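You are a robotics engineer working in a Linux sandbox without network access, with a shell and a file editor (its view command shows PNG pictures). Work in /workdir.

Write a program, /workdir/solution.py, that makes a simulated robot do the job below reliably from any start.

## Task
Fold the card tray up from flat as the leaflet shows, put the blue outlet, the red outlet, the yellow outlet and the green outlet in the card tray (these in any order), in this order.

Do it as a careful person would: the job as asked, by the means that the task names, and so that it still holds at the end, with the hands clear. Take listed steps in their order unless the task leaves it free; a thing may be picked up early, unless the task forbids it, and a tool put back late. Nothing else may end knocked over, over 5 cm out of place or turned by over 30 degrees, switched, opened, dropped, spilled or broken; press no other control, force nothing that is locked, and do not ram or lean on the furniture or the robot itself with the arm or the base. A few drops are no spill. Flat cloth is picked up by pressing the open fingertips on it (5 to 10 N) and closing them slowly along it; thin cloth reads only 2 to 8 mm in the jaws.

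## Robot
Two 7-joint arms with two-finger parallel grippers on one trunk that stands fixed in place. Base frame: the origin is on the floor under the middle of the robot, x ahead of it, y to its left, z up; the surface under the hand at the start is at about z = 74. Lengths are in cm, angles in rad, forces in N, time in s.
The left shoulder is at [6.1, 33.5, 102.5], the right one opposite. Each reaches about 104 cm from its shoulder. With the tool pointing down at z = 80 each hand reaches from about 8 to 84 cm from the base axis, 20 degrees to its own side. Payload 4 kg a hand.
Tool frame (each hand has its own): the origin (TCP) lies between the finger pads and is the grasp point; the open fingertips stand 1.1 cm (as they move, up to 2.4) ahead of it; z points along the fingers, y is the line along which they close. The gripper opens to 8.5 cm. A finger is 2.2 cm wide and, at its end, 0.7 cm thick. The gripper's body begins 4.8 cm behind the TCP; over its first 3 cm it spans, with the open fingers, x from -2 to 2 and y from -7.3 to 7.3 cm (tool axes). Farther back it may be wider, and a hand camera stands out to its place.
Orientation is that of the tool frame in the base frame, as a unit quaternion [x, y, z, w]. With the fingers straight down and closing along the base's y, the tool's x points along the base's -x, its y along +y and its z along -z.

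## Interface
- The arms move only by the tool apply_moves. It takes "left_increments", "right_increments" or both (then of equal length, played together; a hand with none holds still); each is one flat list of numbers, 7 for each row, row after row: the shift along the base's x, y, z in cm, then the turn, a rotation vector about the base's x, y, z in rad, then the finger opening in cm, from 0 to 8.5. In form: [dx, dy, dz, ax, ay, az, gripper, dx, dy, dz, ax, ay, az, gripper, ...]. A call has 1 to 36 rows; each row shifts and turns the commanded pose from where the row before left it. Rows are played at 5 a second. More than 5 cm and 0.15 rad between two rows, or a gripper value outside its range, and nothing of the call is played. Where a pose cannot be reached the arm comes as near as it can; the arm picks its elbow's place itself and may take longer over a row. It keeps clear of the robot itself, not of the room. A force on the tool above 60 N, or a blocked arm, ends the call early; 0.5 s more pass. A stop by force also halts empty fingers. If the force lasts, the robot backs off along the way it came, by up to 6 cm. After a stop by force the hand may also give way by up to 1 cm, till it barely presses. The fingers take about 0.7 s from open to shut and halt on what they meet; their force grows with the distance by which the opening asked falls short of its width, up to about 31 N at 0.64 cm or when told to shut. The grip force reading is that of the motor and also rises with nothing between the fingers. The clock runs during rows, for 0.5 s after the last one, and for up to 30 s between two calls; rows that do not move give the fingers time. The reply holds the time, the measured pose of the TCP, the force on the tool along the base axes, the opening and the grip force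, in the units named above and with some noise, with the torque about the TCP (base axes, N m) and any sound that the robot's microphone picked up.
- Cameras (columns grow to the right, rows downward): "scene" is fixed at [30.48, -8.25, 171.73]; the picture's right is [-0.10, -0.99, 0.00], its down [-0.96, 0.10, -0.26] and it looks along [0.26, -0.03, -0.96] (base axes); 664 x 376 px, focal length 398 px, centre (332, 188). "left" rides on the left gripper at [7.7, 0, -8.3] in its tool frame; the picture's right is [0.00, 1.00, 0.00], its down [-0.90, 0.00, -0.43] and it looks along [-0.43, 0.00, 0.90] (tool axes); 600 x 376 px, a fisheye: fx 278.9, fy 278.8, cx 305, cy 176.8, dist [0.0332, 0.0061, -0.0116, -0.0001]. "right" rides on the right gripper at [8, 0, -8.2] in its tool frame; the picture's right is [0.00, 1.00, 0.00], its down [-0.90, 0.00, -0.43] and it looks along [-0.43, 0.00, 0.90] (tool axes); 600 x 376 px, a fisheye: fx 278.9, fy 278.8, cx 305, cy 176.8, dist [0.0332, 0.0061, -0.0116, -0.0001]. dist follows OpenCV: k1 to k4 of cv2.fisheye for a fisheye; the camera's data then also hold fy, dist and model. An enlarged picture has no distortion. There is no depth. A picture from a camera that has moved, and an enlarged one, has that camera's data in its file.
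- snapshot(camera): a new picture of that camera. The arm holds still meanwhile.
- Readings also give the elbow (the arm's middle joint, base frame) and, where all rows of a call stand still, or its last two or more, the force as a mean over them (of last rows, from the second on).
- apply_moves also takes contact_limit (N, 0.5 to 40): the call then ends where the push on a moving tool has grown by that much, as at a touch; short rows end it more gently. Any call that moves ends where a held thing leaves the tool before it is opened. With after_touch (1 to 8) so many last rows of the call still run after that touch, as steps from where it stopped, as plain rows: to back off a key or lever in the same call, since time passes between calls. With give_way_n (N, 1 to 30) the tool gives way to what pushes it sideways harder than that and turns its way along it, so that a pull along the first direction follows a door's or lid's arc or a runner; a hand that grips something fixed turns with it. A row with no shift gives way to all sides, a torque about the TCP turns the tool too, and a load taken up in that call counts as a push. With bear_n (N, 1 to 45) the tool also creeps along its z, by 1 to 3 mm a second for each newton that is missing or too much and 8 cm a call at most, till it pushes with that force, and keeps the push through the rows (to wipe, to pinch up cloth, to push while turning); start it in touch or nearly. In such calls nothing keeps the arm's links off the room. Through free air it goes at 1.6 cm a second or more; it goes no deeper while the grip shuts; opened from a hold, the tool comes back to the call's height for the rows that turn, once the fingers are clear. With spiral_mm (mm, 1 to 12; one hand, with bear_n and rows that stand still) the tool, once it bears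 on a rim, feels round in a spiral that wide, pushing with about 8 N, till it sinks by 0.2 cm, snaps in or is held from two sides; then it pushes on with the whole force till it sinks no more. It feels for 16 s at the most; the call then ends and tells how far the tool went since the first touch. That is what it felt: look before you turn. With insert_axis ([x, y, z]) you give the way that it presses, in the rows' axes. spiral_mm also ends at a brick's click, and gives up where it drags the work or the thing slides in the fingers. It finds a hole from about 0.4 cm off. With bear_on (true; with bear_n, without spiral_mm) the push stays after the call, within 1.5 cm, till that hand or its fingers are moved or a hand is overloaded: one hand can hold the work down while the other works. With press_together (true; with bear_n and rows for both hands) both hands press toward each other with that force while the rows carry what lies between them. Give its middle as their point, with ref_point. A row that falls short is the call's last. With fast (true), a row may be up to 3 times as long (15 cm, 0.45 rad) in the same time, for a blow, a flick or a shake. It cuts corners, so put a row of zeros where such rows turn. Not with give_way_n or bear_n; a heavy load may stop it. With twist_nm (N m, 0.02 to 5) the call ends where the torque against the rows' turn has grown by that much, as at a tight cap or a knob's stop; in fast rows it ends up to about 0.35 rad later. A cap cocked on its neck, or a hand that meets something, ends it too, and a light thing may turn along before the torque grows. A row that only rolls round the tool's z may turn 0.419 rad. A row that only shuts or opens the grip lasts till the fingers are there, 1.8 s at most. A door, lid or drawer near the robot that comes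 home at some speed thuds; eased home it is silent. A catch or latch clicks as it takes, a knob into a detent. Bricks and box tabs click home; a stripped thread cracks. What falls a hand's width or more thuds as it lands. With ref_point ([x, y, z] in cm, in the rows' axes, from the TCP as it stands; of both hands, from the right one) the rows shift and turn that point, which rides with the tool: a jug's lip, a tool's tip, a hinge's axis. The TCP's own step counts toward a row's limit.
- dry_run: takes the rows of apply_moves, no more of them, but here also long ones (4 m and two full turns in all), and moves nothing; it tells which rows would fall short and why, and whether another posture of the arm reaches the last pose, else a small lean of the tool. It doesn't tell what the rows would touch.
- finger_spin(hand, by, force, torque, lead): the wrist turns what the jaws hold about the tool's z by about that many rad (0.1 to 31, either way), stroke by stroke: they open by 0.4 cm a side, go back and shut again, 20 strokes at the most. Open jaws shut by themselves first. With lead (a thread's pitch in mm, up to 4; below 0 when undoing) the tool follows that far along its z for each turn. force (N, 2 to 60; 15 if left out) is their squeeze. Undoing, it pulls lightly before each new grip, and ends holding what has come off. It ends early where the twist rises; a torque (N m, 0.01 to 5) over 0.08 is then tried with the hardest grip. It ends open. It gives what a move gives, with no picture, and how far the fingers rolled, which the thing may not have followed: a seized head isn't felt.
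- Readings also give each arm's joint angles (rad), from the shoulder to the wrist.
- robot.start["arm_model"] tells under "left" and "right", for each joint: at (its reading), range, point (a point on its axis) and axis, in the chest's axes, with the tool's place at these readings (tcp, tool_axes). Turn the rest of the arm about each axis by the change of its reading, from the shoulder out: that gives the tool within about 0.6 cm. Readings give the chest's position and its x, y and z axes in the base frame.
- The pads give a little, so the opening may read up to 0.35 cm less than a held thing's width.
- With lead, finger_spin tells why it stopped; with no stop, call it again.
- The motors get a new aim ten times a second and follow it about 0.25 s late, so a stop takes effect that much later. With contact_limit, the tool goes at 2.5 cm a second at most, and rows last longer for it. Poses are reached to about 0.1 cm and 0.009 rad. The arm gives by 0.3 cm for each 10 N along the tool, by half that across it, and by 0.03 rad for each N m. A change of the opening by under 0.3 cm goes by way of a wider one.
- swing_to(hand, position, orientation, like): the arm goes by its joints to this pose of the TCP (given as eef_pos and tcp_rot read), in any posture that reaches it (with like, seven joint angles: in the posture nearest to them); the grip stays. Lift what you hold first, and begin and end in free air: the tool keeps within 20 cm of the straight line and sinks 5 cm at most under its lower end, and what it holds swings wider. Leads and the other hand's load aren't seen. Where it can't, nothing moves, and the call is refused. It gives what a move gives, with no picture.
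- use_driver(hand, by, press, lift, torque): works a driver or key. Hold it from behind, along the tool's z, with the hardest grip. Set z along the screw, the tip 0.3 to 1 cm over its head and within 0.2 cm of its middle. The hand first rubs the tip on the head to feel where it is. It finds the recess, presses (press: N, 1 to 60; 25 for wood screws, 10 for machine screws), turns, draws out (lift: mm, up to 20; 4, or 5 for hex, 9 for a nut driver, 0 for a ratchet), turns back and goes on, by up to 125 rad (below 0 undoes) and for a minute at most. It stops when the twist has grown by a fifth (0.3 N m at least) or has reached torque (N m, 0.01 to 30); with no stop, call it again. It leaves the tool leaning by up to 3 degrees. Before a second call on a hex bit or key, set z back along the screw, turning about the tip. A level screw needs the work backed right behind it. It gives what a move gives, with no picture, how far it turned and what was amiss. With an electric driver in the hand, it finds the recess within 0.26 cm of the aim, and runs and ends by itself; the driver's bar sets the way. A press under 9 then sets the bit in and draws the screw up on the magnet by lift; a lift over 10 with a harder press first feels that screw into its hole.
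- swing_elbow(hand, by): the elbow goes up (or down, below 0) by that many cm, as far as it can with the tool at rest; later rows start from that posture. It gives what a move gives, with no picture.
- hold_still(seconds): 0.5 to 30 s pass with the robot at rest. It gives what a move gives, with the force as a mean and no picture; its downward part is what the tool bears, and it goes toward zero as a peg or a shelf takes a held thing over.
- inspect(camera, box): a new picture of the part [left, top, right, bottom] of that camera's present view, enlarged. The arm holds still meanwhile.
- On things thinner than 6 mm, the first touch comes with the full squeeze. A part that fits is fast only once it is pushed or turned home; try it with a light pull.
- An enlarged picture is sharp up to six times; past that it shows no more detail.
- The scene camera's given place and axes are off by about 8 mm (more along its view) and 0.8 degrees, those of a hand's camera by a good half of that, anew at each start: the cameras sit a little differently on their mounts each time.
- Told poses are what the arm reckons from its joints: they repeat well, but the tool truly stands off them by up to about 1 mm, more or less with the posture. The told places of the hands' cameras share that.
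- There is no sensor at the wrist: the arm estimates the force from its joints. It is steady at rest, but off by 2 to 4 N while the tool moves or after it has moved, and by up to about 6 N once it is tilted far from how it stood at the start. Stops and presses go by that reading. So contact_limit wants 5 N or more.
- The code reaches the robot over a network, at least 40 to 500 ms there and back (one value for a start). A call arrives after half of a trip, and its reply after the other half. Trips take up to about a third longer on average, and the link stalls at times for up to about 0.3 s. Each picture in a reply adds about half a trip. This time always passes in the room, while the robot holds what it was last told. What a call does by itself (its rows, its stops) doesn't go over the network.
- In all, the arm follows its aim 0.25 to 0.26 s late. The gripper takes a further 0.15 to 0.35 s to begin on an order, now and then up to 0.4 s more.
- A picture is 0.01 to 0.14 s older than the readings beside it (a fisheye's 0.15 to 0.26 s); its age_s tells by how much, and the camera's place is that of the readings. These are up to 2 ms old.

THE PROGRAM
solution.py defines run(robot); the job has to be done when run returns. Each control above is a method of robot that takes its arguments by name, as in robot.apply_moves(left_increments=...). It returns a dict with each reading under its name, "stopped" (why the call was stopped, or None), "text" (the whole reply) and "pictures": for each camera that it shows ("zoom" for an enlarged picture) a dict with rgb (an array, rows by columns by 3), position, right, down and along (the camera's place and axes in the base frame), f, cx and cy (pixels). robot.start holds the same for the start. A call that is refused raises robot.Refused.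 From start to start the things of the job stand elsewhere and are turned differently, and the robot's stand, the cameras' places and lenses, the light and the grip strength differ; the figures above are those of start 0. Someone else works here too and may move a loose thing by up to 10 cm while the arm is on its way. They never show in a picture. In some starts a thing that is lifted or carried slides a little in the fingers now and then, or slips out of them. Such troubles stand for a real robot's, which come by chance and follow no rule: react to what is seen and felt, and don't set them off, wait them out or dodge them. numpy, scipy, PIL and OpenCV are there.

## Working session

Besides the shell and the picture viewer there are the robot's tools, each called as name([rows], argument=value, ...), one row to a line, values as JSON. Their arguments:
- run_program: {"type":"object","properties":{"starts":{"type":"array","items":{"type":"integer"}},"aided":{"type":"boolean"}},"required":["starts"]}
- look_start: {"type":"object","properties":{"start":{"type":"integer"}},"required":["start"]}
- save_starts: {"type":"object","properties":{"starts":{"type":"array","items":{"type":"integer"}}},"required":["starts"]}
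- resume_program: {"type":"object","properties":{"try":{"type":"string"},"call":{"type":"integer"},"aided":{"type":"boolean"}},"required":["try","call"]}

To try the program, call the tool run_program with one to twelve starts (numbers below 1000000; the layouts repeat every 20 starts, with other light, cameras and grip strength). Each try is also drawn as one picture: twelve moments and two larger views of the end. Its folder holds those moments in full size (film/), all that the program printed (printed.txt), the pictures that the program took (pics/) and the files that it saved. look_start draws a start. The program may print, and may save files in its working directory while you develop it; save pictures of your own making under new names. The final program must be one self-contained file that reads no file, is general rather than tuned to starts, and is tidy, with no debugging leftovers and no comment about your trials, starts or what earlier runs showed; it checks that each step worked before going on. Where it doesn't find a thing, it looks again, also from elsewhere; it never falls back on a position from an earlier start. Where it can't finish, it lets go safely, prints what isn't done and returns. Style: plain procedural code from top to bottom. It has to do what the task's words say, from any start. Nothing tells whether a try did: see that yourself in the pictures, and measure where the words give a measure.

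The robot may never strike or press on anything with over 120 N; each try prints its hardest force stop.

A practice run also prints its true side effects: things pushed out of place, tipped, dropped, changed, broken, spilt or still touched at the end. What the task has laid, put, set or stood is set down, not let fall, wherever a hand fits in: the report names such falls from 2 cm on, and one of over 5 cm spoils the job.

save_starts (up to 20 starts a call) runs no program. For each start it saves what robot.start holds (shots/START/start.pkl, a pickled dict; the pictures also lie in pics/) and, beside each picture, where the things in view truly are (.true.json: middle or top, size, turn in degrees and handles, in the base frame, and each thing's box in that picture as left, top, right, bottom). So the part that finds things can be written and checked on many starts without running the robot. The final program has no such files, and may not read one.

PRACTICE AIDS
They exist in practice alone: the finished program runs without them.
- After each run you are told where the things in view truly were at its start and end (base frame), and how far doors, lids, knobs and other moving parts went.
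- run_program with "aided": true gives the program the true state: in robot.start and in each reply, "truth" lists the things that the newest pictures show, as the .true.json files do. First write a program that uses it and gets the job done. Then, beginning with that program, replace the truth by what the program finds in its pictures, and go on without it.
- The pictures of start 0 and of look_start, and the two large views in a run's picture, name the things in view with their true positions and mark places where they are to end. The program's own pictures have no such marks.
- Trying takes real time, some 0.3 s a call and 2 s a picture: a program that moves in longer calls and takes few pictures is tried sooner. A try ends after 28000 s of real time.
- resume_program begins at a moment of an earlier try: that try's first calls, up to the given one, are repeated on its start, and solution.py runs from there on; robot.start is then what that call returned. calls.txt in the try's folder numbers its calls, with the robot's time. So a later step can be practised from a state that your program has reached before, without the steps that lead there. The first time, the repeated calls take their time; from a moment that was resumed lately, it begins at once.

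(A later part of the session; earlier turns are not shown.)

```bash
cd /workdir/w; cat p3.py
```

```text
# -------------------------------------------------------- finding the tray

def overview(s, height=17, u=20):
    """Where a hand waits; its camera then sees its end of the tray from inside."""
    return at((u * s, 0, height), tool_axes(-Z, -s * U), 8.5)


def withdraw(s):
    rise(s, 17)
    swing(s, overview(s))


def locate_tray(s, viewpoint):
    """Update the tray's place from a viewpoint over it, or else from higher up."""
    for lift in (0, 10, 10):
        go(s, [viewpoint(lift)])
        view = look(s)
        note_outlets(view)
        place = search_tray([view], S['tray'], 13, 36)[1]
        place = search_tray([view], place, 3, 6)[1]
        place, proof = max(fit_tray([view], S['tray']), fit_tray([view], place),
                           key=lambda fit: fit[1])
        if proof > 5:
            moved = np.linalg.norm((place - S['tray']) * [1, 1, 0.3])
            S['tray'] = place
            if moved < 3:
                return view
    raise Trouble('the tray is not where the %s hand looks' % HAND[s])


def find_tray(s):
    """Look at one end of the tray, or at the other if this one is half folded."""
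    if 0 < S['folds']['top', s] < 90:
        s = -s
    u = 10 if S['folds']['top', s] == 90 else 20
    return locate_tray(s, lambda lift: overview(s, 17 + lift, u))


def survey():
    """Look over the table from high up for the tray and the outlets."""
    area = (vec(48, 0, -90), 40, 90) if S['tray'] is None else (S['tray'], 15, 45)
    found, S['outlets'], S['views'] = False, {}, []
    for x, y in ((50, 20), (38, 14), (60, 28)):
        for s in HAND:
            swing(s, (vec(x, -s * y, TABLE + 34), tool_axes(-Z, -U), 8.5))
        views = [look(s) for s in HAND]
        S['views'] += views
        for view in views:
            note_outlets(view)
        score, place = search_tray(views, *area)
        if score > 0.15 and not found:
            found, S['tray'] = True, search_tray(views, place, 4, 6)[1]
        if found and len({*S['outlets'], *S['stowed']}) == len(COLOURS):
            break
    if not found:
        raise Trouble('the tray is nowhere to be seen')


def calibrate(attempt):
    """Learn how the hand cameras sit, from views of the flat blank."""
    views = []
    for s in HAND:
        for camera, height in ((V, 9), (V, 22), (-s * U, 17), (-V, 22), (-V, 9)):
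            go(s, [at((18 * s, 0, height), tool_axes(-Z, camera), 8.5)])
            views.append(look(s))
        withdraw(s)
    S['mount'] = {s: np.zeros(6) for s in HAND}
    place = fit_tray(views, search_tray(views, S['tray'], 4, 6)[1], mounts=True)[0]
    for view in views:
        alone, proof = fit_tray([view], place)
        if proof < 3 or np.linalg.norm(alone[:2] - place[:2]) > 0.6:
            S['mount'] = {s: np.zeros(6) for s in HAND}
            raise Trouble('the views of the blank do not agree')
    S['tray'] = place
    # The table is known to reach as far as what lies on it.
    corners = to_base(np.vstack([part for part, _ in panels(S['folds'])]), place)
    S['table'] = np.vstack([corners[:, :2], *S['outlets'].values()]).min(0)


# ------------------------------------------------------------- making room

# For a job at the right end, in the tray frame: where the wrist of the working
# hand goes, where that of the pinning hand stands, and the patch of table
# (u from, to, v from, to) that the fingers need.
NEEDS = {
    'front wall': ([(6, -15.5, 33), (-1, -14.5, 33), (0, -2.5, 35)],
                   (-14, 3, 32), (0, 12, -17, -13)),
    'back wall': ([(6, 15.5, 33), (-1, 14.5, 33), (0, 2.5, 35)],
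                  (-14, -3, 32), (0, 12, 13, 17.5)),
    'ears': ([(15, -13.7, 35), (19.5, -9.5, 34), (19, -3, 34), (15, 14, 50)],
             (-16.5, 0, 31), (11, 19, -13, 13)),
    'end': ([(27, 2.5, 33), (26, 9, 33), (34, 0, 42), (9, 0, 35), (16, -8, 36)],
            (-16.5, 0, 31), (24, 29, -4, 9)),
}


def laid_out(points, places):
    """Points of the tray frame as x + iy in the base frame, for many places."""
    flat = np.array(points)[:, :2] @ [1, 1j]
    return (places @ [1, 1j, 0])[:, None] + np.outer(
        np.exp(1j * np.radians(places[:, 2])), flat)


def spare_reach(s, wrists, places):
    """How many cm an arm has to spare, near or far, with its wrist at these points."""
    wrists = np.array(wrists)
    span = np.hypot(abs(laid_out(wrists, places) - SHOULDER[s] @ [1, 1j, 0]),
                    TABLE + wrists[:, 2] - SHOULDER[s][2])
    return np.minimum(span.min(1) - NEAR, FAR - span.max(1))


def job_reach(job, s, places):
    worker, pinner, _ = NEEDS[job]
    return np.minimum(spare_reach(s, np.multiply(worker, [s, 1, 1]), places),
                      spare_reach(-s, np.multiply([pinner], [s, 1, 1]), places))


def gap_to_outlets(places, areas=()):
    """Least distance of the outlets from the card and from these areas."""
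    areas = [*areas] + [(min(part[:, 0]), max(part[:, 0]), min(part[:, 1]),
                         max(part[:, 1])) for part, _ in panels(S['folds'])]
    gap = np.full(len(places), 99.0)
    for x, y in S['outlets'].values():
        spot = (x + 1j * y - places @ [1, 1j, 0]) / np.exp(1j * np.radians(places[:, 2]))
        for u0, u1, v0, v1 in areas:
            nearest = np.clip(spot.real, u0, u1) + 1j * np.clip(spot.imag, v0, v1)
            gap = np.minimum(gap, abs(spot - nearest) - 3.8)
    return gap


def leeway(job, s, places):
    """By how many cm each place of the tray suits a job (below 0: it does not)."""
    u0, u1, v0, v1 = NEEDS[job][2]
    u0, u1 = sorted((s * u0, s * u1))
    corners = np.vstack([part for part, _ in panels(S['folds'])])
    lying = laid_out(corners[(corners[:, 2] < 0.01) & (corners[:, 1] > -6.9)], places)
    fingers = laid_out([(u0, v0), (u0, v1), (u1, v0), (u1, v1)], places)
    spare = [job_reach(job, s, places),
             gap_to_outlets(places, [(u0, u1, v0, v1)]) - 0.3,
             lying.real.min(1) - S['table'][0],
             lying.imag.min(1) - S['table'][1] + 1]
    if job == 'end':
        spare.append(fingers.imag.min(1) - S['table'][1] - 1)
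    if job != 'back wall':
        spare.append((20 - abs(places[:, 2] + 90)) / 5)
    if S['outlets']:        # the leaflet stands behind the row of outlets
        row = np.median([x for x, _ in S['outlets'].values()])
        spare.append(row - fingers.real.max(1))
    return np.min(spare, 0)


def best_place(jobs):
    """A place near by that suits the first job, and the later ones if it can."""
    here = S['tray']
    x, y, yaw = np.meshgrid(here[0] + np.arange(-12, 12.1, 0.5),
                            here[1] + np.arange(-15, 16), np.arange(-105, -74, 5))
    places = np.column_stack([x.ravel(), y.ravel(), yaw.ravel()])
    way = np.min([gap_to_outlets(here + k * (places - here))
                  for k in (0.15, 0.3, 0.5, 0.75)], 0)
    worth = 2 * np.minimum(way, np.minimum(gap_to_outlets(here[None]), 0.5))
    for (job, sides), weight in zip(jobs, [4] + [0.5] * len(jobs)):
        spare = np.max([leeway(job, s, places) for s in sides], 0)
        worth += weight * np.clip(spare, -0.5 if weight < 1 else None, 1)
    worth -= 0.08 * np.linalg.norm((places - here) * [1, 1, 0.3], axis=1)
    return places[worth.argmax()]


def pinch_wall(s, u, w, axes):
    """Take a long wall between the fingers, which sets it upright."""
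    go(s, [at((u, 7.5 * w, 17), axes, 5), at((u, 7.5 * w, 10), axes, 5)])
    settle(s)
    glide(s, [at((u, 7.5 * w, 4.2), axes, 5)])
    go(s, [at((u, 6.6 * w, 4.2), axes, 2)] * 2
       + [at((u, 6.6 * w, 4.2), axes, 0)] * 8, step=0.5)
    if not 0.1 < opening(s) < 0.6:
        raise Trouble('the long wall is not between the fingers')


def release_wall(s, u, w, axes):
    go(s, [at((u, 6.65 * w, 4.2), axes, 4)] * 5
       + [at((u, 7.1 * w, 4.2), axes, 4), at((u, 7.1 * w, 17), axes, 4)])


def make_room(jobs):
    """Unless the tray lies well for the next job, slide it by its front wall."""
    def spare(place):
        return max(leeway(jobs[0][0], s, place[None])[0] for s in jobs[0][1])

    if spare(S['tray']) > 0:
        return
    goal = best_place(jobs)
    if spare(goal) < spare(S['tray']) + 0.4:
        return
    ends = np.array([S['tray'], goal])
    s = max(HAND, key=lambda s: spare_reach(s, [(0, -7.5, 37)], ends).min())
    find_tray(s)
    park(-s)
    axes = tool_axes(-Z, -s * U)
    pinch_wall(s, 0, -1, axes)
    start = at((0, -6.65, 4.4), axes)
    S['tray'] = goal
    go(s, [start, at((0, -6.65, 4.4), axes), at((0, -6.65, 4.2), axes)],
       step=1, twist=0.05)
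    release_wall(s, 0, -1, axes)
    withdraw(s)
    withdraw(-s)
    find_tray(s)
    if np.linalg.norm((S['tray'] - goal) * [1, 1, 0.3]) > 1.5:
        raise Trouble('the tray did not follow the hand')


# ----------------------------------------------------------------- folding

def bear(s, force):
    """Have a hand push down with a force till it is next moved."""
    note(S['robot'].apply_moves(**{HAND[s] + '_increments': [0] * 21}, bear_n=force,
                                bear_on=True, insert_axis=[0, 0, -1]))
    tcp, axes = pose(s)
    S['aim'][s] = (tcp - force / 27 * Z, axes, 0)       # it is aimed into the table


def pin(s, spot, axes, posture):
    """Press the floor to the table with the hand opposite to side s."""
    find_tray(s)
    place = S['tray']
    swing(-s, at((*spot, 17), axes), posture)
    go(-s, [at((*spot, 9), axes)])
    glide(-s, [at((*spot, 2), axes)])
    if not go(-s, [at((*spot, -1), axes)], step=0.3, contact_limit=6):
        raise Trouble('the pinning hand felt no floor')
    bear(-s, 40)
    if S['folds']['top', s] == 0:
        find_tray(s)
    if (np.linalg.norm((S['tray'] - place) * [1, 1, 0.2]) > 0.8
            or fingertips(-s)[2] > 1.3):
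        raise Trouble('the floor is not pinned at the right spot')


def pin_inside(s):
    """Pin with the hand turned lengthwise, so that it fits between closed walls."""
    pin(s, (-4 * s, 0), tool_axes(vec(s * sin(22), 0, -cos(22)), -s * U), ELBOW_UP)


def get_under(s, hinge, out, across, camera, length, squeeze):
    """Bring a finger under the edge of a panel that lies flat.

    One finger presses against the edge and lifts it by friction while the hand
    rolls so that the other one stays low; then the hand turns the low finger in
    under the edge. Gives a function for poses of that finger, and the roll."""
    span, up = 4.7, 1.15
    roll = np.degrees(np.arcsin((up - 0.2) / span))
    table = 0

    def finger(reach, height, yaw, tilt, lifter=0, lean=0):
        spin = (turn(np.cross(Z, out), lean) @ turn(np.cross(out, across), yaw)
                @ turn(np.cross(across, Z), tilt))
        face = spin @ (across * span * (lifter - 0.5) - 1.1 * out)
        spot = hinge + out * reach + Z * (table + height) + across * span * lifter
        return at(spot - face, spin @ tool_axes(-Z, camera), span - 0.7)

    go(s, [finger(length + 1.1, height, 5, 0, 1) for height in (17, 8)])
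    settle(s)
    glide(s, [finger(length + 1.1, 0.8, 5, 0, 1)])
    if go(s, [finger(length + 1.1, -0.4, 5, 0, 1)], step=0.2, contact_limit=6):
        table = fingertips(s)[2] + 0.03
    go(s, [finger(length + 1.1, 0, 5, 0, 1), finger(length - squeeze, 0, 5, 0, 1)],
       step=0.3)
    go(s, [finger(np.sqrt(length ** 2 - (up * k) ** 2) - squeeze, up * k, 5,
                  roll * (k - 0.15) / 0.85, 1) for k in (0.15, 0.5, 1)], step=0.15)
    reach = np.sqrt(length ** 2 - up ** 2) - squeeze
    go(s, [finger(reach, up, 0, roll, 1), finger(reach, 0.2, -5, roll)],
       step=0.15, twist=0.03)
    return finger, roll


def fold_wall(s, w, squeeze):
    """Raise a long wall and bend it far over, so that it stays upright."""
    def push(angle):
        return finger(5.3 * cos(angle) + 0.15 * sin(angle),
                      0.15 + 5.3 * sin(angle) - 0.15 * cos(angle),
                      0, np.interp(angle, [80, 120], [0, 10]))

    pin(s, (-2.5 * s, -3 * w), tool_axes(vec(s * sin(20), 0, -cos(20)), V), ELBOW_OUT)
    swing(s, at((14 * s, 8 * w, 17), tool_axes(-Z, V), 4))
    finger, roll = get_under(s, vec(3.5 * s, 6.65 * w, 0), w * V, s * U, V, 6.78, squeeze)
    S['folds']['wall', w] = 88
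    way = [finger(6.75 * cos(a) + 0.15 * sin(a) - np.interp(a, [30, 60], [0.5, 0.25]),
                  6.75 * sin(a) - 0.95, np.interp(a, [30, 60], [-5, 0]),
                  np.interp(a, [20, 60], [roll, 0]))
           for a in (15, 20, 25, 30, 40, 50, 60)]
    go(s, way + [push(a) for a in np.linspace(80, 160, 8)], step=0.4)
    wait(8)
    go(s, [push(a) for a in np.linspace(160, 60, 7)], step=1.5)
    withdraw(s)
    angle = fold_angle(find_tray(s), ('wall', w), range(110, -1, -2))
    S['folds']['wall', w] = angle if angle > 8 else 0
    for side in HAND:
        S['folds']['ear', side, w] = -14 if angle > 8 else 0
    if angle < 76:
        raise Trouble('the long wall stands at only %d degrees' % angle)


def fold_ear(s, w):
    """Sweep an ear inward with the shut fingertips, low down, and hold it bent."""
    tips = np.array([(x, y * k, z) for x in (-1.1, 1.1) for k in (-1, 1)
                     for y, z in ((0.7, 0), (1.2, -0.6))])

    def push(angle, clear=0, height=1.5):
        radius = np.interp(angle, [45, 70, 115, 140], [4.5, 3.6, 3.6, 4.3])
        along = vec(s * cos(angle), -w * sin(angle), 0)
        behind = vec(s * sin(angle), w * cos(angle), 0)
        back = vec(s * sin(min(angle, 120)), w * cos(min(angle, 120)), 0)
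        lean = np.interp(angle, [0, 45], [4, 12])
        axes = tool_axes(-Z * cos(lean) - back * sin(lean), -back)
        offset = 0.15 + clear + max(tips @ axes.T @ behind)
        return at(vec(10.5 * s, 6.85 * w, height) + along * radius + behind * offset, axes)

    swing(s, push(0, 3.2, 17))
    go(s, [push(0, 3.2, 9)])
    settle(s)
    glide(s, [push(0, 3.2, 6), push(0, 2.6)])
    S['folds']['ear', s, w] = 85
    go(s, [push(a) for a in np.linspace(0, 151, 16)], step=0.8)
    wait(6)
    go(s, [push(a) for a in np.linspace(151, 70, 7)] + [push(70, 0, 17)], step=1.5)


def fold_ears(s):
    pin_inside(s)
    for w in (-1, 1):
        if S['folds']['ear', s, w] < 20:
            fold_ear(s, w)
    withdraw(s)
    view = find_tray(s)
    for w in (-1, 1):
        S['folds']['ear', s, w] = fold_angle(view, ('ear', s, w), [85, 10, 0, -15])
    if min(S['folds']['ear', s, w] for w in (-1, 1)) < 20:
        raise Trouble('an ear still stands out')


def raise_end(s, squeeze):
    """Lift the end flap by its edge; then lean the fingers like a shovel and push
    on its outer wall, since the upper hinges would else take all the bend."""
    finger, roll = get_under(s, vec(18.2 * s, 4.7, 0), s * U, -V, -s * U, 6.72, squeeze)
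    way = [finger(u - 18.2, height, np.interp(u, [19, 23], [0, -5]),
                  np.interp(u, [19, 24], [0, roll]), lean=lean)
           for u, height, lean in ((24.3, 0.6, 0), (24.1, 1.8, 0), (23.9, 3, 0),
                                   (22.8, 3.9, 20), (21.2, 4.6, 30), (19.7, 5.2, 30),
                                   (17, 4.6, 30), (15, 4.4, 30), (12, 5.4, 20))]
    S['folds']['end', s], S['folds']['top', s] = 4, 20
    go(s, way[:3], step=0.3)
    go(s, way[3:], step=0.5, twist=0.08)
    go(s, [finger(u - 18.2, 5, 0, 0, lean=30) for u in (15, 23)], step=1.5)
    rise(s, 17)
    go(s, [overview(s)])
    S['folds']['end', s] = fold_angle(look(s), ('end', s), range(4, 75, 4))
    if S['folds']['end', s] < 20:
        raise Trouble('the end flap did not come up')


def roll_end(s):
    """Roll the inner wall over the ears and squeeze it home.

    One finger leads the inner wall round; the other one sets the outer wall
    upright before the inner one comes down."""
    def inner(u, height, gap, tilt):
        spot = (s * (u + gap / 2 * cos(tilt)), 0, height - gap / 2 * sin(tilt))
        return at(spot, tool_axes(vec(-s * sin(tilt), 0, -cos(tilt)), V), gap)

    if S['folds']['top', s] < 30:
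        lead = [(24, 19, 6, 12), (24, 9, 6, 12), (19, 9.3, 6, 12), (15, 10.7, 6, 12),
                (12, 11.2, 6, 14), (9.8, 11.3, 6.5, 18), (7.9, 10.3, 7, 22),
                (6.6, 8.6, 7, 24)]
    else:                   # already half rolled
        lead = [(12, 19, 8, 30), (12, 8.8, 8, 30), (10.5, 8.8, 8, 30)]
    go(s, [inner(*row) for row in lead[:2]])
    settle(s)
    S['folds']['end', s] = S['folds']['top', s] = 55
    go(s, [inner(*row) for row in lead[2:]], step=0.7)
    go(s, [inner(6.4, 8.3, 5.6, 24), inner(6.4, 8.3, 5.1, 24), inner(6.1, 7.0, 5.05, 12),
           inner(6.1, 5.75, 5.0, 4), inner(6.8, 3.9, 4.3, 0), inner(7.9, 2.4, 3.1, 0),
           inner(8.9, 2.0, 2.1, 0)], step=0.25, twist=0.04)
    for height in np.arange(2.2, 3.3, 0.25):
        go(s, [inner(10.45, height, 0, 0)] * 6)
        if opening(s) < 1.15:
            break
    thickness = opening(s)
    go(s, [inner(10.45, 1.9, 0, 0)], step=0.15)
    go(s, [inner(8.95, 1.9, 3, 0)] * 4)
    rise(s, 14)
    if thickness > 1.15:
        raise Trouble('the inner wall does not close on the ears')


def press_end(s):
    """Press on the rolled wall's top, so that its tabs snap into their slots."""
    axes = tool_axes(-Z, -s * U)
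    go(s, [at((10.45 * s, 0, 10), axes)])
    settle(s)
    if not go(s, [at((10.45 * s, 0, 6.3), axes)], step=0.2, contact_limit=8):
        raise Trouble('the end wall is not under the fingers')
    shift(s, -0.95 * Z, step=0.2)


def close_end(s, squeeze):
    folds = S['folds']
    pin_inside(s)
    if folds['top', s] == folds['top', -s] == 0:
        for w in (-1, 1):
            axes = tool_axes(vec(-s * sin(15), 0.03 * w, -cos(15)), -s * U)
            pinch_wall(s, 6.5 * s, w, axes)
            release_wall(s, 6.5 * s, w, axes)
            folds['wall', w] = 88
        withdraw(s)
        find_tray(s)
    if folds['end', s] < 20:
        raise_end(s, squeeze)
    bear(-s, 20)
    roll_end(s)
    press_end(s)
    S['presses'][s] += 1
    withdraw(s)
    withdraw(-s)
    folds.update({('end', s): 90, ('top', s): 90, ('wall', -1): 86, ('wall', 1): 86})
    angle = fold_angle(find_tray(s), ('end', s), range(90, 30, -4))
    # Each tab clicks once; a wall that stays up after three presses holds as well.
    tabs = 2 * sum(folds['top', side] == 90 for side in HAND)
    if angle < 80 or (S['clicks'] < tabs and S['presses'][s] < 3):
        folds['end', s], folds['top', s] = angle, 55
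        raise Trouble('the tabs are not in their slots')
    S['clicks'] = tabs


def jobs_left():
    """The folds still to be made in the leaflet's order, each with the sides from
    which it can be made."""
    folds = S['folds']
    jobs = [(job, (1, -1)) for job, w in (('front wall', -1), ('back wall', 1))
            if folds['wall', w] < 70]
    jobs += [('ears', (s,)) for s in HAND if min(folds['ear', s, w] for w in HAND) < 20]
    return jobs + [('end', (s,)) for s in HAND if folds['top', s] != 90]


def fold_next(attempt):
    """Make the next fold; each new attempt lifts the card's edge a little otherwise."""
    jobs = jobs_left()
    job, sides = jobs[0]
    squeeze = (0.6, 0.75, 0.45)[attempt % 3]
    if job == 'front wall':
        s = max(sides, key=lambda s: job_reach(job, s, S['tray'][None])[0])
    else:
        make_room(jobs)
        s = max(sides, key=lambda s: leeway(job, s, S['tray'][None])[0]
                + 0.01 * job_reach(job, s, S['tray'][None])[0])
    if job == 'ears':
        fold_ears(s)
    elif job == 'end':
        close_end(s, squeeze + 0.07)
    else:
        fold_wall(s, 1 if job == 'back wall' else -1, squeeze)
    withdraw(-s)
```

```bash
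cd /workdir/w; cat p4.py
```

```text
# ------------------------------------------------------ finding the outlets

# Hue, its spread and least saturation of each lid.
COLOURS = {'blue': (232, 16, 0.3), 'red': (2, 14, 0.35), 'yellow': (48, 8, 0.55),
           'green': (137, 30, 0.2)}
MIDDLE, HALF = vec(60, 5), 55           # the square in which outlets are sought
LID, PLATE, BODY = 5.8, 4.45, 5.0       # heights of lid and cover plate; width
SCREW = 1.9                             # from the plate's middle, along each side


def balanced(view):
    """A picture with its colour cast taken out."""
    rgb = view['rgb'].astype(np.float32)
    greys = rgb[(rgb.min(2) > 0.7 * rgb.max(2)) & (rgb.max(2) > 50)]
    tint = np.median(greys / greys.mean(1, keepdims=True), 0) if len(greys) else 1
    return rgb / tint


def painted(rgb, colour):
    hue, saturation, value = cv2.split(cv2.cvtColor(rgb / 255, cv2.COLOR_RGB2HSV))
    middle, spread, least = COLOURS[colour]
    near = abs((hue - middle + 180) % 360 - 180) < spread
    return (near & (saturation > least) & (value > 0.08)).astype(np.float32)


def grid(half, scale):
    """The points of a level map as x + iy from its middle."""
    line = np.arange(-half * scale, half * scale + 1) / scale
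    return line + 1j * line[:, None]


def best_lid(rgb, colour, scale):
    """The point of a level map that looks most like a lid with its white label."""
    def mean(image, zone):
        return cv2.filter2D(image, -1, zone / zone.sum(), borderType=cv2.BORDER_CONSTANT)

    radius = abs(grid(2, scale))
    ring, label = (radius > 1.05) & (radius < 1.75), radius < 0.6
    pale = rgb.min(2) + 5
    score = (mean(painted(rgb, colour), ring) ** 2
             * (1 - mean(pale, ring) / mean(pale, label)).clip(0))
    _, top, _, spot = cv2.minMaxLoc(score)
    return top, (vec(*spot) - (len(rgb) - 1) / 2) / scale


def note_outlets(view):
    """Record the places of the outlets that stand in a view."""
    rgb = level_map(view, balanced(view), MIDDLE, HALF, 4, LID)
    for colour in COLOURS:
        score, spot = best_lid(rgb, colour, 4)
        if score > 0.3:
            S['outlets'][colour] = MIDDLE + spot


def patches(view, colour):
    """Where a view shows as much of a colour as an outlet has, standing or not."""
    mask = painted(level_map(view, balanced(view), MIDDLE, HALF, 4, 4.5), colour)
    _, _, sizes, spots = cv2.connectedComponentsWithStats(mask.astype(np.uint8))
    return [MIDDLE - HALF + spot / 4 for spot, area in zip(spots, sizes[:, 4] / 16)
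            if 1.5 < area < 45]


def measure_outlet(view, colour):
    """Middle of an outlet in an enlarged view, and the yaw of the axis on which its
    cable gland lies: square to the screws, and across the label's lettering."""
    image, guess = balanced(view), S['outlets'][colour]
    score, spot = best_lid(level_map(view, image, guess, 5, 10, LID), colour, 10)
    if score < 0.45:
        return None
    points = grid(1, 40)
    pale = level_map(view, image, guess + spot, 1, 40, LID).min(2)
    white = pale > (np.percentile(pale, 10) + np.percentile(pale, 90)) / 2
    disc = cv2.convexHull(cv2.findNonZero((white & (abs(points) < 1)).astype(np.uint8)))
    centre = vec(*cv2.minEnclosingCircle(disc)[0]) / 40 - 1
    letters = points[~white & (abs(points - centre @ [1, 1j]) < 0.6)]
    if not len(letters):
        return None
    lettering = np.angle(((letters - letters.mean()) ** 2).sum(), deg=True) / 2
    middle = guess + spot + centre
    plate = painted(level_map(view, image, middle, 4, 15, PLATE), colour)

    def fit(yaw):
        points = grid(4, 15) * np.exp(-1j * np.radians(yaw))
        x, y = abs(points.real), abs(points.imag)
        screws = np.hypot(x - SCREW, y - SCREW) < 0.3
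        return ((plate - 0.5) * ((np.maximum(x, y) < BODY / 2) - 4 * screws)).sum()

    return np.r_[middle, max(lettering + np.arange(-40, 41), key=fit) + 90]


def measure_fallen(view, colour):
    """Place of an outlet that lies on its side with its lid toward v, from the shape
    of its coloured end in a close view and in those of the survey."""
    def prism(section, *ends):
        return np.array([(u, v, BODY / 2 + z) for u, z in section for v in ends])

    def shape(view, place):
        behind = from_base(view['position'], place)[1] < 1.15
        return drawing(view, place, parts[::-1] if behind else parts, 9, 8)

    def maps(views, place, reach):
        return [painted(level_map(view, balanced(view), place, 9 + reach, 8), colour) - 0.4
                for view in views]

    square = list(product((-BODY / 2, BODY / 2), repeat=2))
    disc = [(1.95 * cos(a), 1.95 * sin(a)) for a in range(0, 360, 30)]
    parts = [(prism(square, -2.9, 1.15), 0), (prism(square, 1.15, 1.55), 1),
             (prism(disc, 1.55, 2.8), 1)]
    place = np.r_[S['outlets'][colour], 0]
    for views, reach, turns in (([view] * 2 + S['views'], 5, np.arange(0, 360, 10)),
                                ([view], 2, np.arange(-14, 15, 2)),
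                                ([view], 1, np.arange(-3, 4))):
        place = search(views, maps(views, place, reach), shape, place, turns, 8)[1]
    seen, drawn = maps([view], place, 0)[0] > 0, shape(view, place) > 0
    return place if (seen & drawn).sum() > 0.5 * (seen | drawn).sum() else None


def examine(s, colour):
    """Place (x, y, yaw) of an outlet near the hand, and whether it has fallen over."""
    view = look(s)
    note_outlets(view)
    lid = vec(*S['outlets'][colour], TABLE + LID)
    pixel = project(view, lid)
    half = 5.5 * view['f'] / np.linalg.norm(lid - view['position'])
    box = np.clip([pixel - half, pixel + half], 0, view['rgb'].shape[1::-1])
    place = measure_outlet(look(s, box.astype(int).ravel().tolist()), colour)
    fallen = place is None and colour in S['handled']
    if fallen:
        place = measure_fallen(view, colour)
    if place is None:
        raise Trouble('the %s outlet is not where the hand looks' % colour)
    S['outlets'][colour] = place[:2]
    return place, fallen


# ------------------------------------------------------ stowing the outlets

# They fit in two by two with their glands lengthwise, and there is room for the
# fingers only at their ends: so each is held by its upper part, above the gland.
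SLOT = (4.3, 3.1)
WIDE = 6.6                              # opening that clears an outlet
CARRY = 9.0                             # height that clears the tray's walls


def holding(place, axes, height, grip, spot=(0, 0)):
    """Hand pose for an outlet that stands, or hangs that high, at a spot of a frame."""
    tip = vec(*spot, 4.6 + height) + 1.2 * axes[:, 2]
    return (*at(tip, axes, BODY, place)[:2], grip)


def heading(s, spot):
    """Direction from a shoulder to a spot, counted like the camera's azimuth."""
    x, y = spot[:2] - SHOULDER[s][:2]
    return np.degrees(np.arctan2(s * y, x))


def choose_grip(place):
    """The hand, and its axes in the outlet's frame, that reach it most upright with
    the wrist off its ends and the camera short of the leaflet behind."""
    options = []
    for s, camera, lean, roll in product(HAND, (V, -V), range(-28, 29, 4), (0, -8, 8)):
        axes = turn(V, roll) @ turn(U, lean) @ tool_axes(-Z, camera)
        tcp, tool, _ = holding(place, axes, CARRY, WIDE)
        span = np.linalg.norm(tcp - WRIST * tool[:, 2] - SHOULDER[s])
        ahead = (tool @ vec(11, 0, -9.5))[0] + 3 * abs(tool[0, 1])
        if 3 < azimuth(s, tool) - heading(s, place) < 186:
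            cost = (abs(lean) + 3 * abs(roll) + 0.1 * span
                    + 30 * max(span - FAR - 1, 0) + 10 * max(ahead - 9, 0))
            options.append((cost, s, axes))
    return min(options, key=lambda option: option[0])[1:]


def approach(colour, across):
    """Bring an open hand over an outlet, turned to suit it, till it is seen to stay."""
    spot = S['outlets'][colour]
    s = 1 if spot[1] < 0 else -1
    place = np.r_[spot, s * (heading(s, spot) + 75)]
    hand = None
    for _ in range(6):
        s, axes = choose_grip(place)
        if s != hand:
            park(-s)
            rise(s, 17)
            swing(s, holding(place, axes, CARRY + 2, WIDE))
        else:
            go(s, [holding(place, axes, 5.5, WIDE)])
            settle(s)
        seen, fallen = examine(s, colour)
        twist = (seen[2] + 90 * across - place[2] + 90) % 180 - 90
        change = np.r_[seen[:2] - place[:2], twist / 10]
        place = np.r_[seen[:2], place[2] + twist]
        if s == hand and np.linalg.norm(change) < 0.8:
            return s, place, axes, fallen
        hand = s
    raise Trouble('the %s outlet does not stay in its place' % colour)


def lower(s, target):
    """Go down till a touch that lasts. Tell how far above the target that was."""
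    for _ in range(4):
        height = pose(s)[0][2]
        if not go(s, [target], step=0.3, contact_limit=6) or pose(s)[0][2] > height - 0.4:
            break
        if pose(s)[0][2] < target[0][2] + 1.2:
            break
    return pose(s)[0][2] - target[0][2]


def set_grip(s, grip):
    go(s, [(*S['aim'][s][:2], grip)] * 8)


def let_go(s):
    """Open the fingers round an outlet that stands, and draw them up past it."""
    S['load'] = None
    settle(s)
    set_grip(s, WIDE - 0.2)
    shift(s, 6 * Z, step=1)
    rise(s, 17)


def on_tray(spot):
    """A spot of the table in the tray frame."""
    return from_base(vec(*spot, TABLE), S['tray'])[:2]


def in_tray(spot):
    return np.all(abs(on_tray(spot)) < (9.5, 6.5))


def pick_up(colour):
    """Grip an outlet along its gland, or else across it, and lift it. Gives the hand,
    its axes to the outlet, how much higher than usual it holds, and whether across."""
    for across, play in product((False, True), (1.6, 0.7)):
        s, place, axes, fallen = approach(colour, across)
        width = LID if fallen and across else BODY
        extra = 0.4 * fallen            # on its side, its gland may lie that much higher
        go(s, [holding(place, axes, 4.5, width + play)])
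        if lower(s, holding(place, axes, extra, width + play)) < 0.6:
            break
        rise(s, 17)
    else:
        raise Trouble('the fingers do not pass down beside the %s outlet' % colour)
    S['handled'][colour] = place[:2]
    set_grip(s, 0)
    if abs(opening(s) - width) > 0.6:
        raise Trouble('the %s outlet is not squarely between the fingers' % colour)
    S['load'] = (s, holding(place, axes, extra, 0))
    shift(s, CARRY * Z, step=1.5)
    # The pads have set the outlet square to them.
    return s, tool_axes(axes[:, 2] * [0, 1, 1], axes[:, 0] * [0, 1, 1]), extra, across


def free_spot(s, axes, colour, spots, room):
    """The first of some spots of the tray frame that has that much room from the other
    outlets and is within a hand's reach."""
    others = {**S['stowed'], **{other: on_tray(spot) for other, spot in S['outlets'].items()
                                if other != colour}}
    for spot in map(np.array, spots):
        wrists = [vec(*spot, 5 + height) - WRIST * axes[:, 2] for height in (0, CARRY)]
        if (all(abs(spot - other).max() > room for other in others.values())
                and spare_reach(s, wrists, S['tray'][None])[0] > -1):
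            return spot
    return None


def stow(colour):
    """Put an outlet in a slot, the front row first so that none is carried over another.
    One that this grip or hand cannot bring there is set down behind the tray."""
    s, axes, extra, across = pick_up(colour)
    axes = max((axes, turn(Z, 180) @ axes), key=lambda axes: np.sum(
        turn(Z, S['tray'][2]) @ axes * pose(s)[1]))
    side = 1 if fingertips(s)[0] > 0 else -1
    slots = [(u * side, v) for v in (-SLOT[1], SLOT[1]) for u in (SLOT[0], -SLOT[0])]
    spot = None if across else free_spot(s, axes, colour, slots, 4.5)
    if spot is None:
        middle = on_tray((S['tray'][0] + 15, S['tray'][1] / 5))[0]
        row = [(middle + u, 15) for u in sorted(range(-24, 25, 2), key=abs)]
        spot = free_spot(s, axes, colour, row, 9)
        if spot is None:
            raise Trouble('there is no room to set the %s outlet down' % colour)
    else:
        locate_tray(s, lambda lift: holding(S['tray'], axes, extra + CARRY + lift, 0, spot))
    go(s, [holding(S['tray'], axes, extra + CARRY, 0, spot)], step=2)
    if abs(opening(s) - BODY) > 1.2:
        raise Trouble('the %s outlet is no longer in the fingers' % colour)
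    if lower(s, holding(S['tray'], axes, extra + CARD - 0.9, 0, spot)) > 2.8:
        raise Trouble('the %s outlet meets something on its way down' % colour)
    let_go(s)
    S['outlets'][colour] = to_base(vec(*spot, 0), S['tray'])[:2]
    if not in_tray(S['outlets'][colour]):
        raise Trouble('the %s outlet needs a new grip' % colour)
    S['stowed'][colour] = spot
    del S['outlets'][colour]
    check_tray(s, V * np.sign(axes[1, 0]))


def check_tray(s, camera):
    """See that all the outlets put in the tray are there."""
    view = locate_tray(s, lambda lift: at(vec(0, 0, 20 + lift) - 3 * camera,
                                          tool_axes(-Z, camera), 8.5))
    missing = [colour for colour in S['stowed']
               if not any(map(in_tray, patches(view, colour)))]
    for colour in missing:
        del S['stowed'][colour]
    if missing:
        raise Trouble('the %s outlet is not to be seen in the tray' % missing[0])


def stow_next(attempt):
    """Stow one more outlet: first one that has slipped, else the nearest."""
    left = [colour for colour in COLOURS if colour not in S['stowed']]
    for colour in left:
        if colour in S['handled'] and colour not in S['outlets']:
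            spots = [spot for view in S['views'] for spot in patches(view, colour)]
            midway = (S['handled'][colour] + S['tray'][:2]) / 2
            if spots:
                S['outlets'][colour] = min(spots, key=lambda p: np.linalg.norm(p - midway))
    seen = [colour for colour in left if colour in S['outlets']]
    if not seen:
        raise Trouble('the %s outlet is nowhere to be seen' % left[0])
    seen.sort(key=lambda colour: (colour not in S['handled'], S['outlets'][colour][0]))
    stow(seen[attempt // 2 % len(seen)])


# ------------------------------------------------------------ the whole job

def clear_hands():
    """Put back what is held, let go of the card and lift both hands."""
    if S['load']:
        s, (tcp, axes, _) = S['load']
        S['load'] = None
        settle(s)
        if opening(s) > BODY / 2:
            shift(s, max(tcp[2] + CARRY - pose(s)[0][2], 0) * Z)
            go(s, [(tcp + CARRY * Z, axes, 0)], step=2)
            lower(s, (tcp - 0.8 * Z, axes, 0))
            let_go(s)
    for s in HAND:
        settle(s)
        if pose(s)[0][2] < TABLE + 16:
            set_grip(s, min(max(opening(s) + 1.5, 3), 8.5))
            rise(s, 17)


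def work_left():
    """The next step, and what is still to be done in words."""
    words = ['fold the ' + job for job, _ in jobs_left()] + [
        'put in the %s outlet' % colour for colour in COLOURS if colour not in S['stowed']]
    if S['table'] is None:
        return calibrate, words
    return fold_next if jobs_left() else stow_next, words


def begin(robot):
    S.update(robot=robot, now=robot.start, clicks=0, presses=dict.fromkeys(HAND, 0),
             load=None, tray=None, table=None, outlets={}, handled={}, stowed={},
             mount={s: np.zeros(6) for s in HAND})
    S['aim'] = {s: (*pose(s), 8.5) for s in HAND}
    S['folds'] = {(part, s): 0 for part in ('wall', 'end', 'top') for s in HAND}
    S['folds'].update({('ear', s, w): 0 for s in HAND for w in HAND})


def work(lost):
    """Go through the steps. After a trouble, start afresh from a survey."""
    attempt = troubles = 0
    while work_left()[1] and attempt < 5 and troubles < 14:
        try:
            if lost:
                clear_hands()
                survey()
                if jobs_left():
                    for s in HAND:
                        withdraw(s)
                lost = False
                continue
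            work_left()[0](attempt)
            attempt = 0
        except (Trouble, S['robot'].Refused) as trouble:
            print('Trying again, since', trouble)
            lost, attempt, troubles = True, attempt + 1, troubles + 1


def run(robot):
    begin(robot)
    work(True)
    try:
        clear_hands()
        for s in HAND:
            park(s)
    except (Trouble, robot.Refused) as trouble:
        print('The hands could not be parked, since', trouble)
    print('Not done: ' + '; '.join(work_left()[1]) if work_left()[1] else 'All done.')
```

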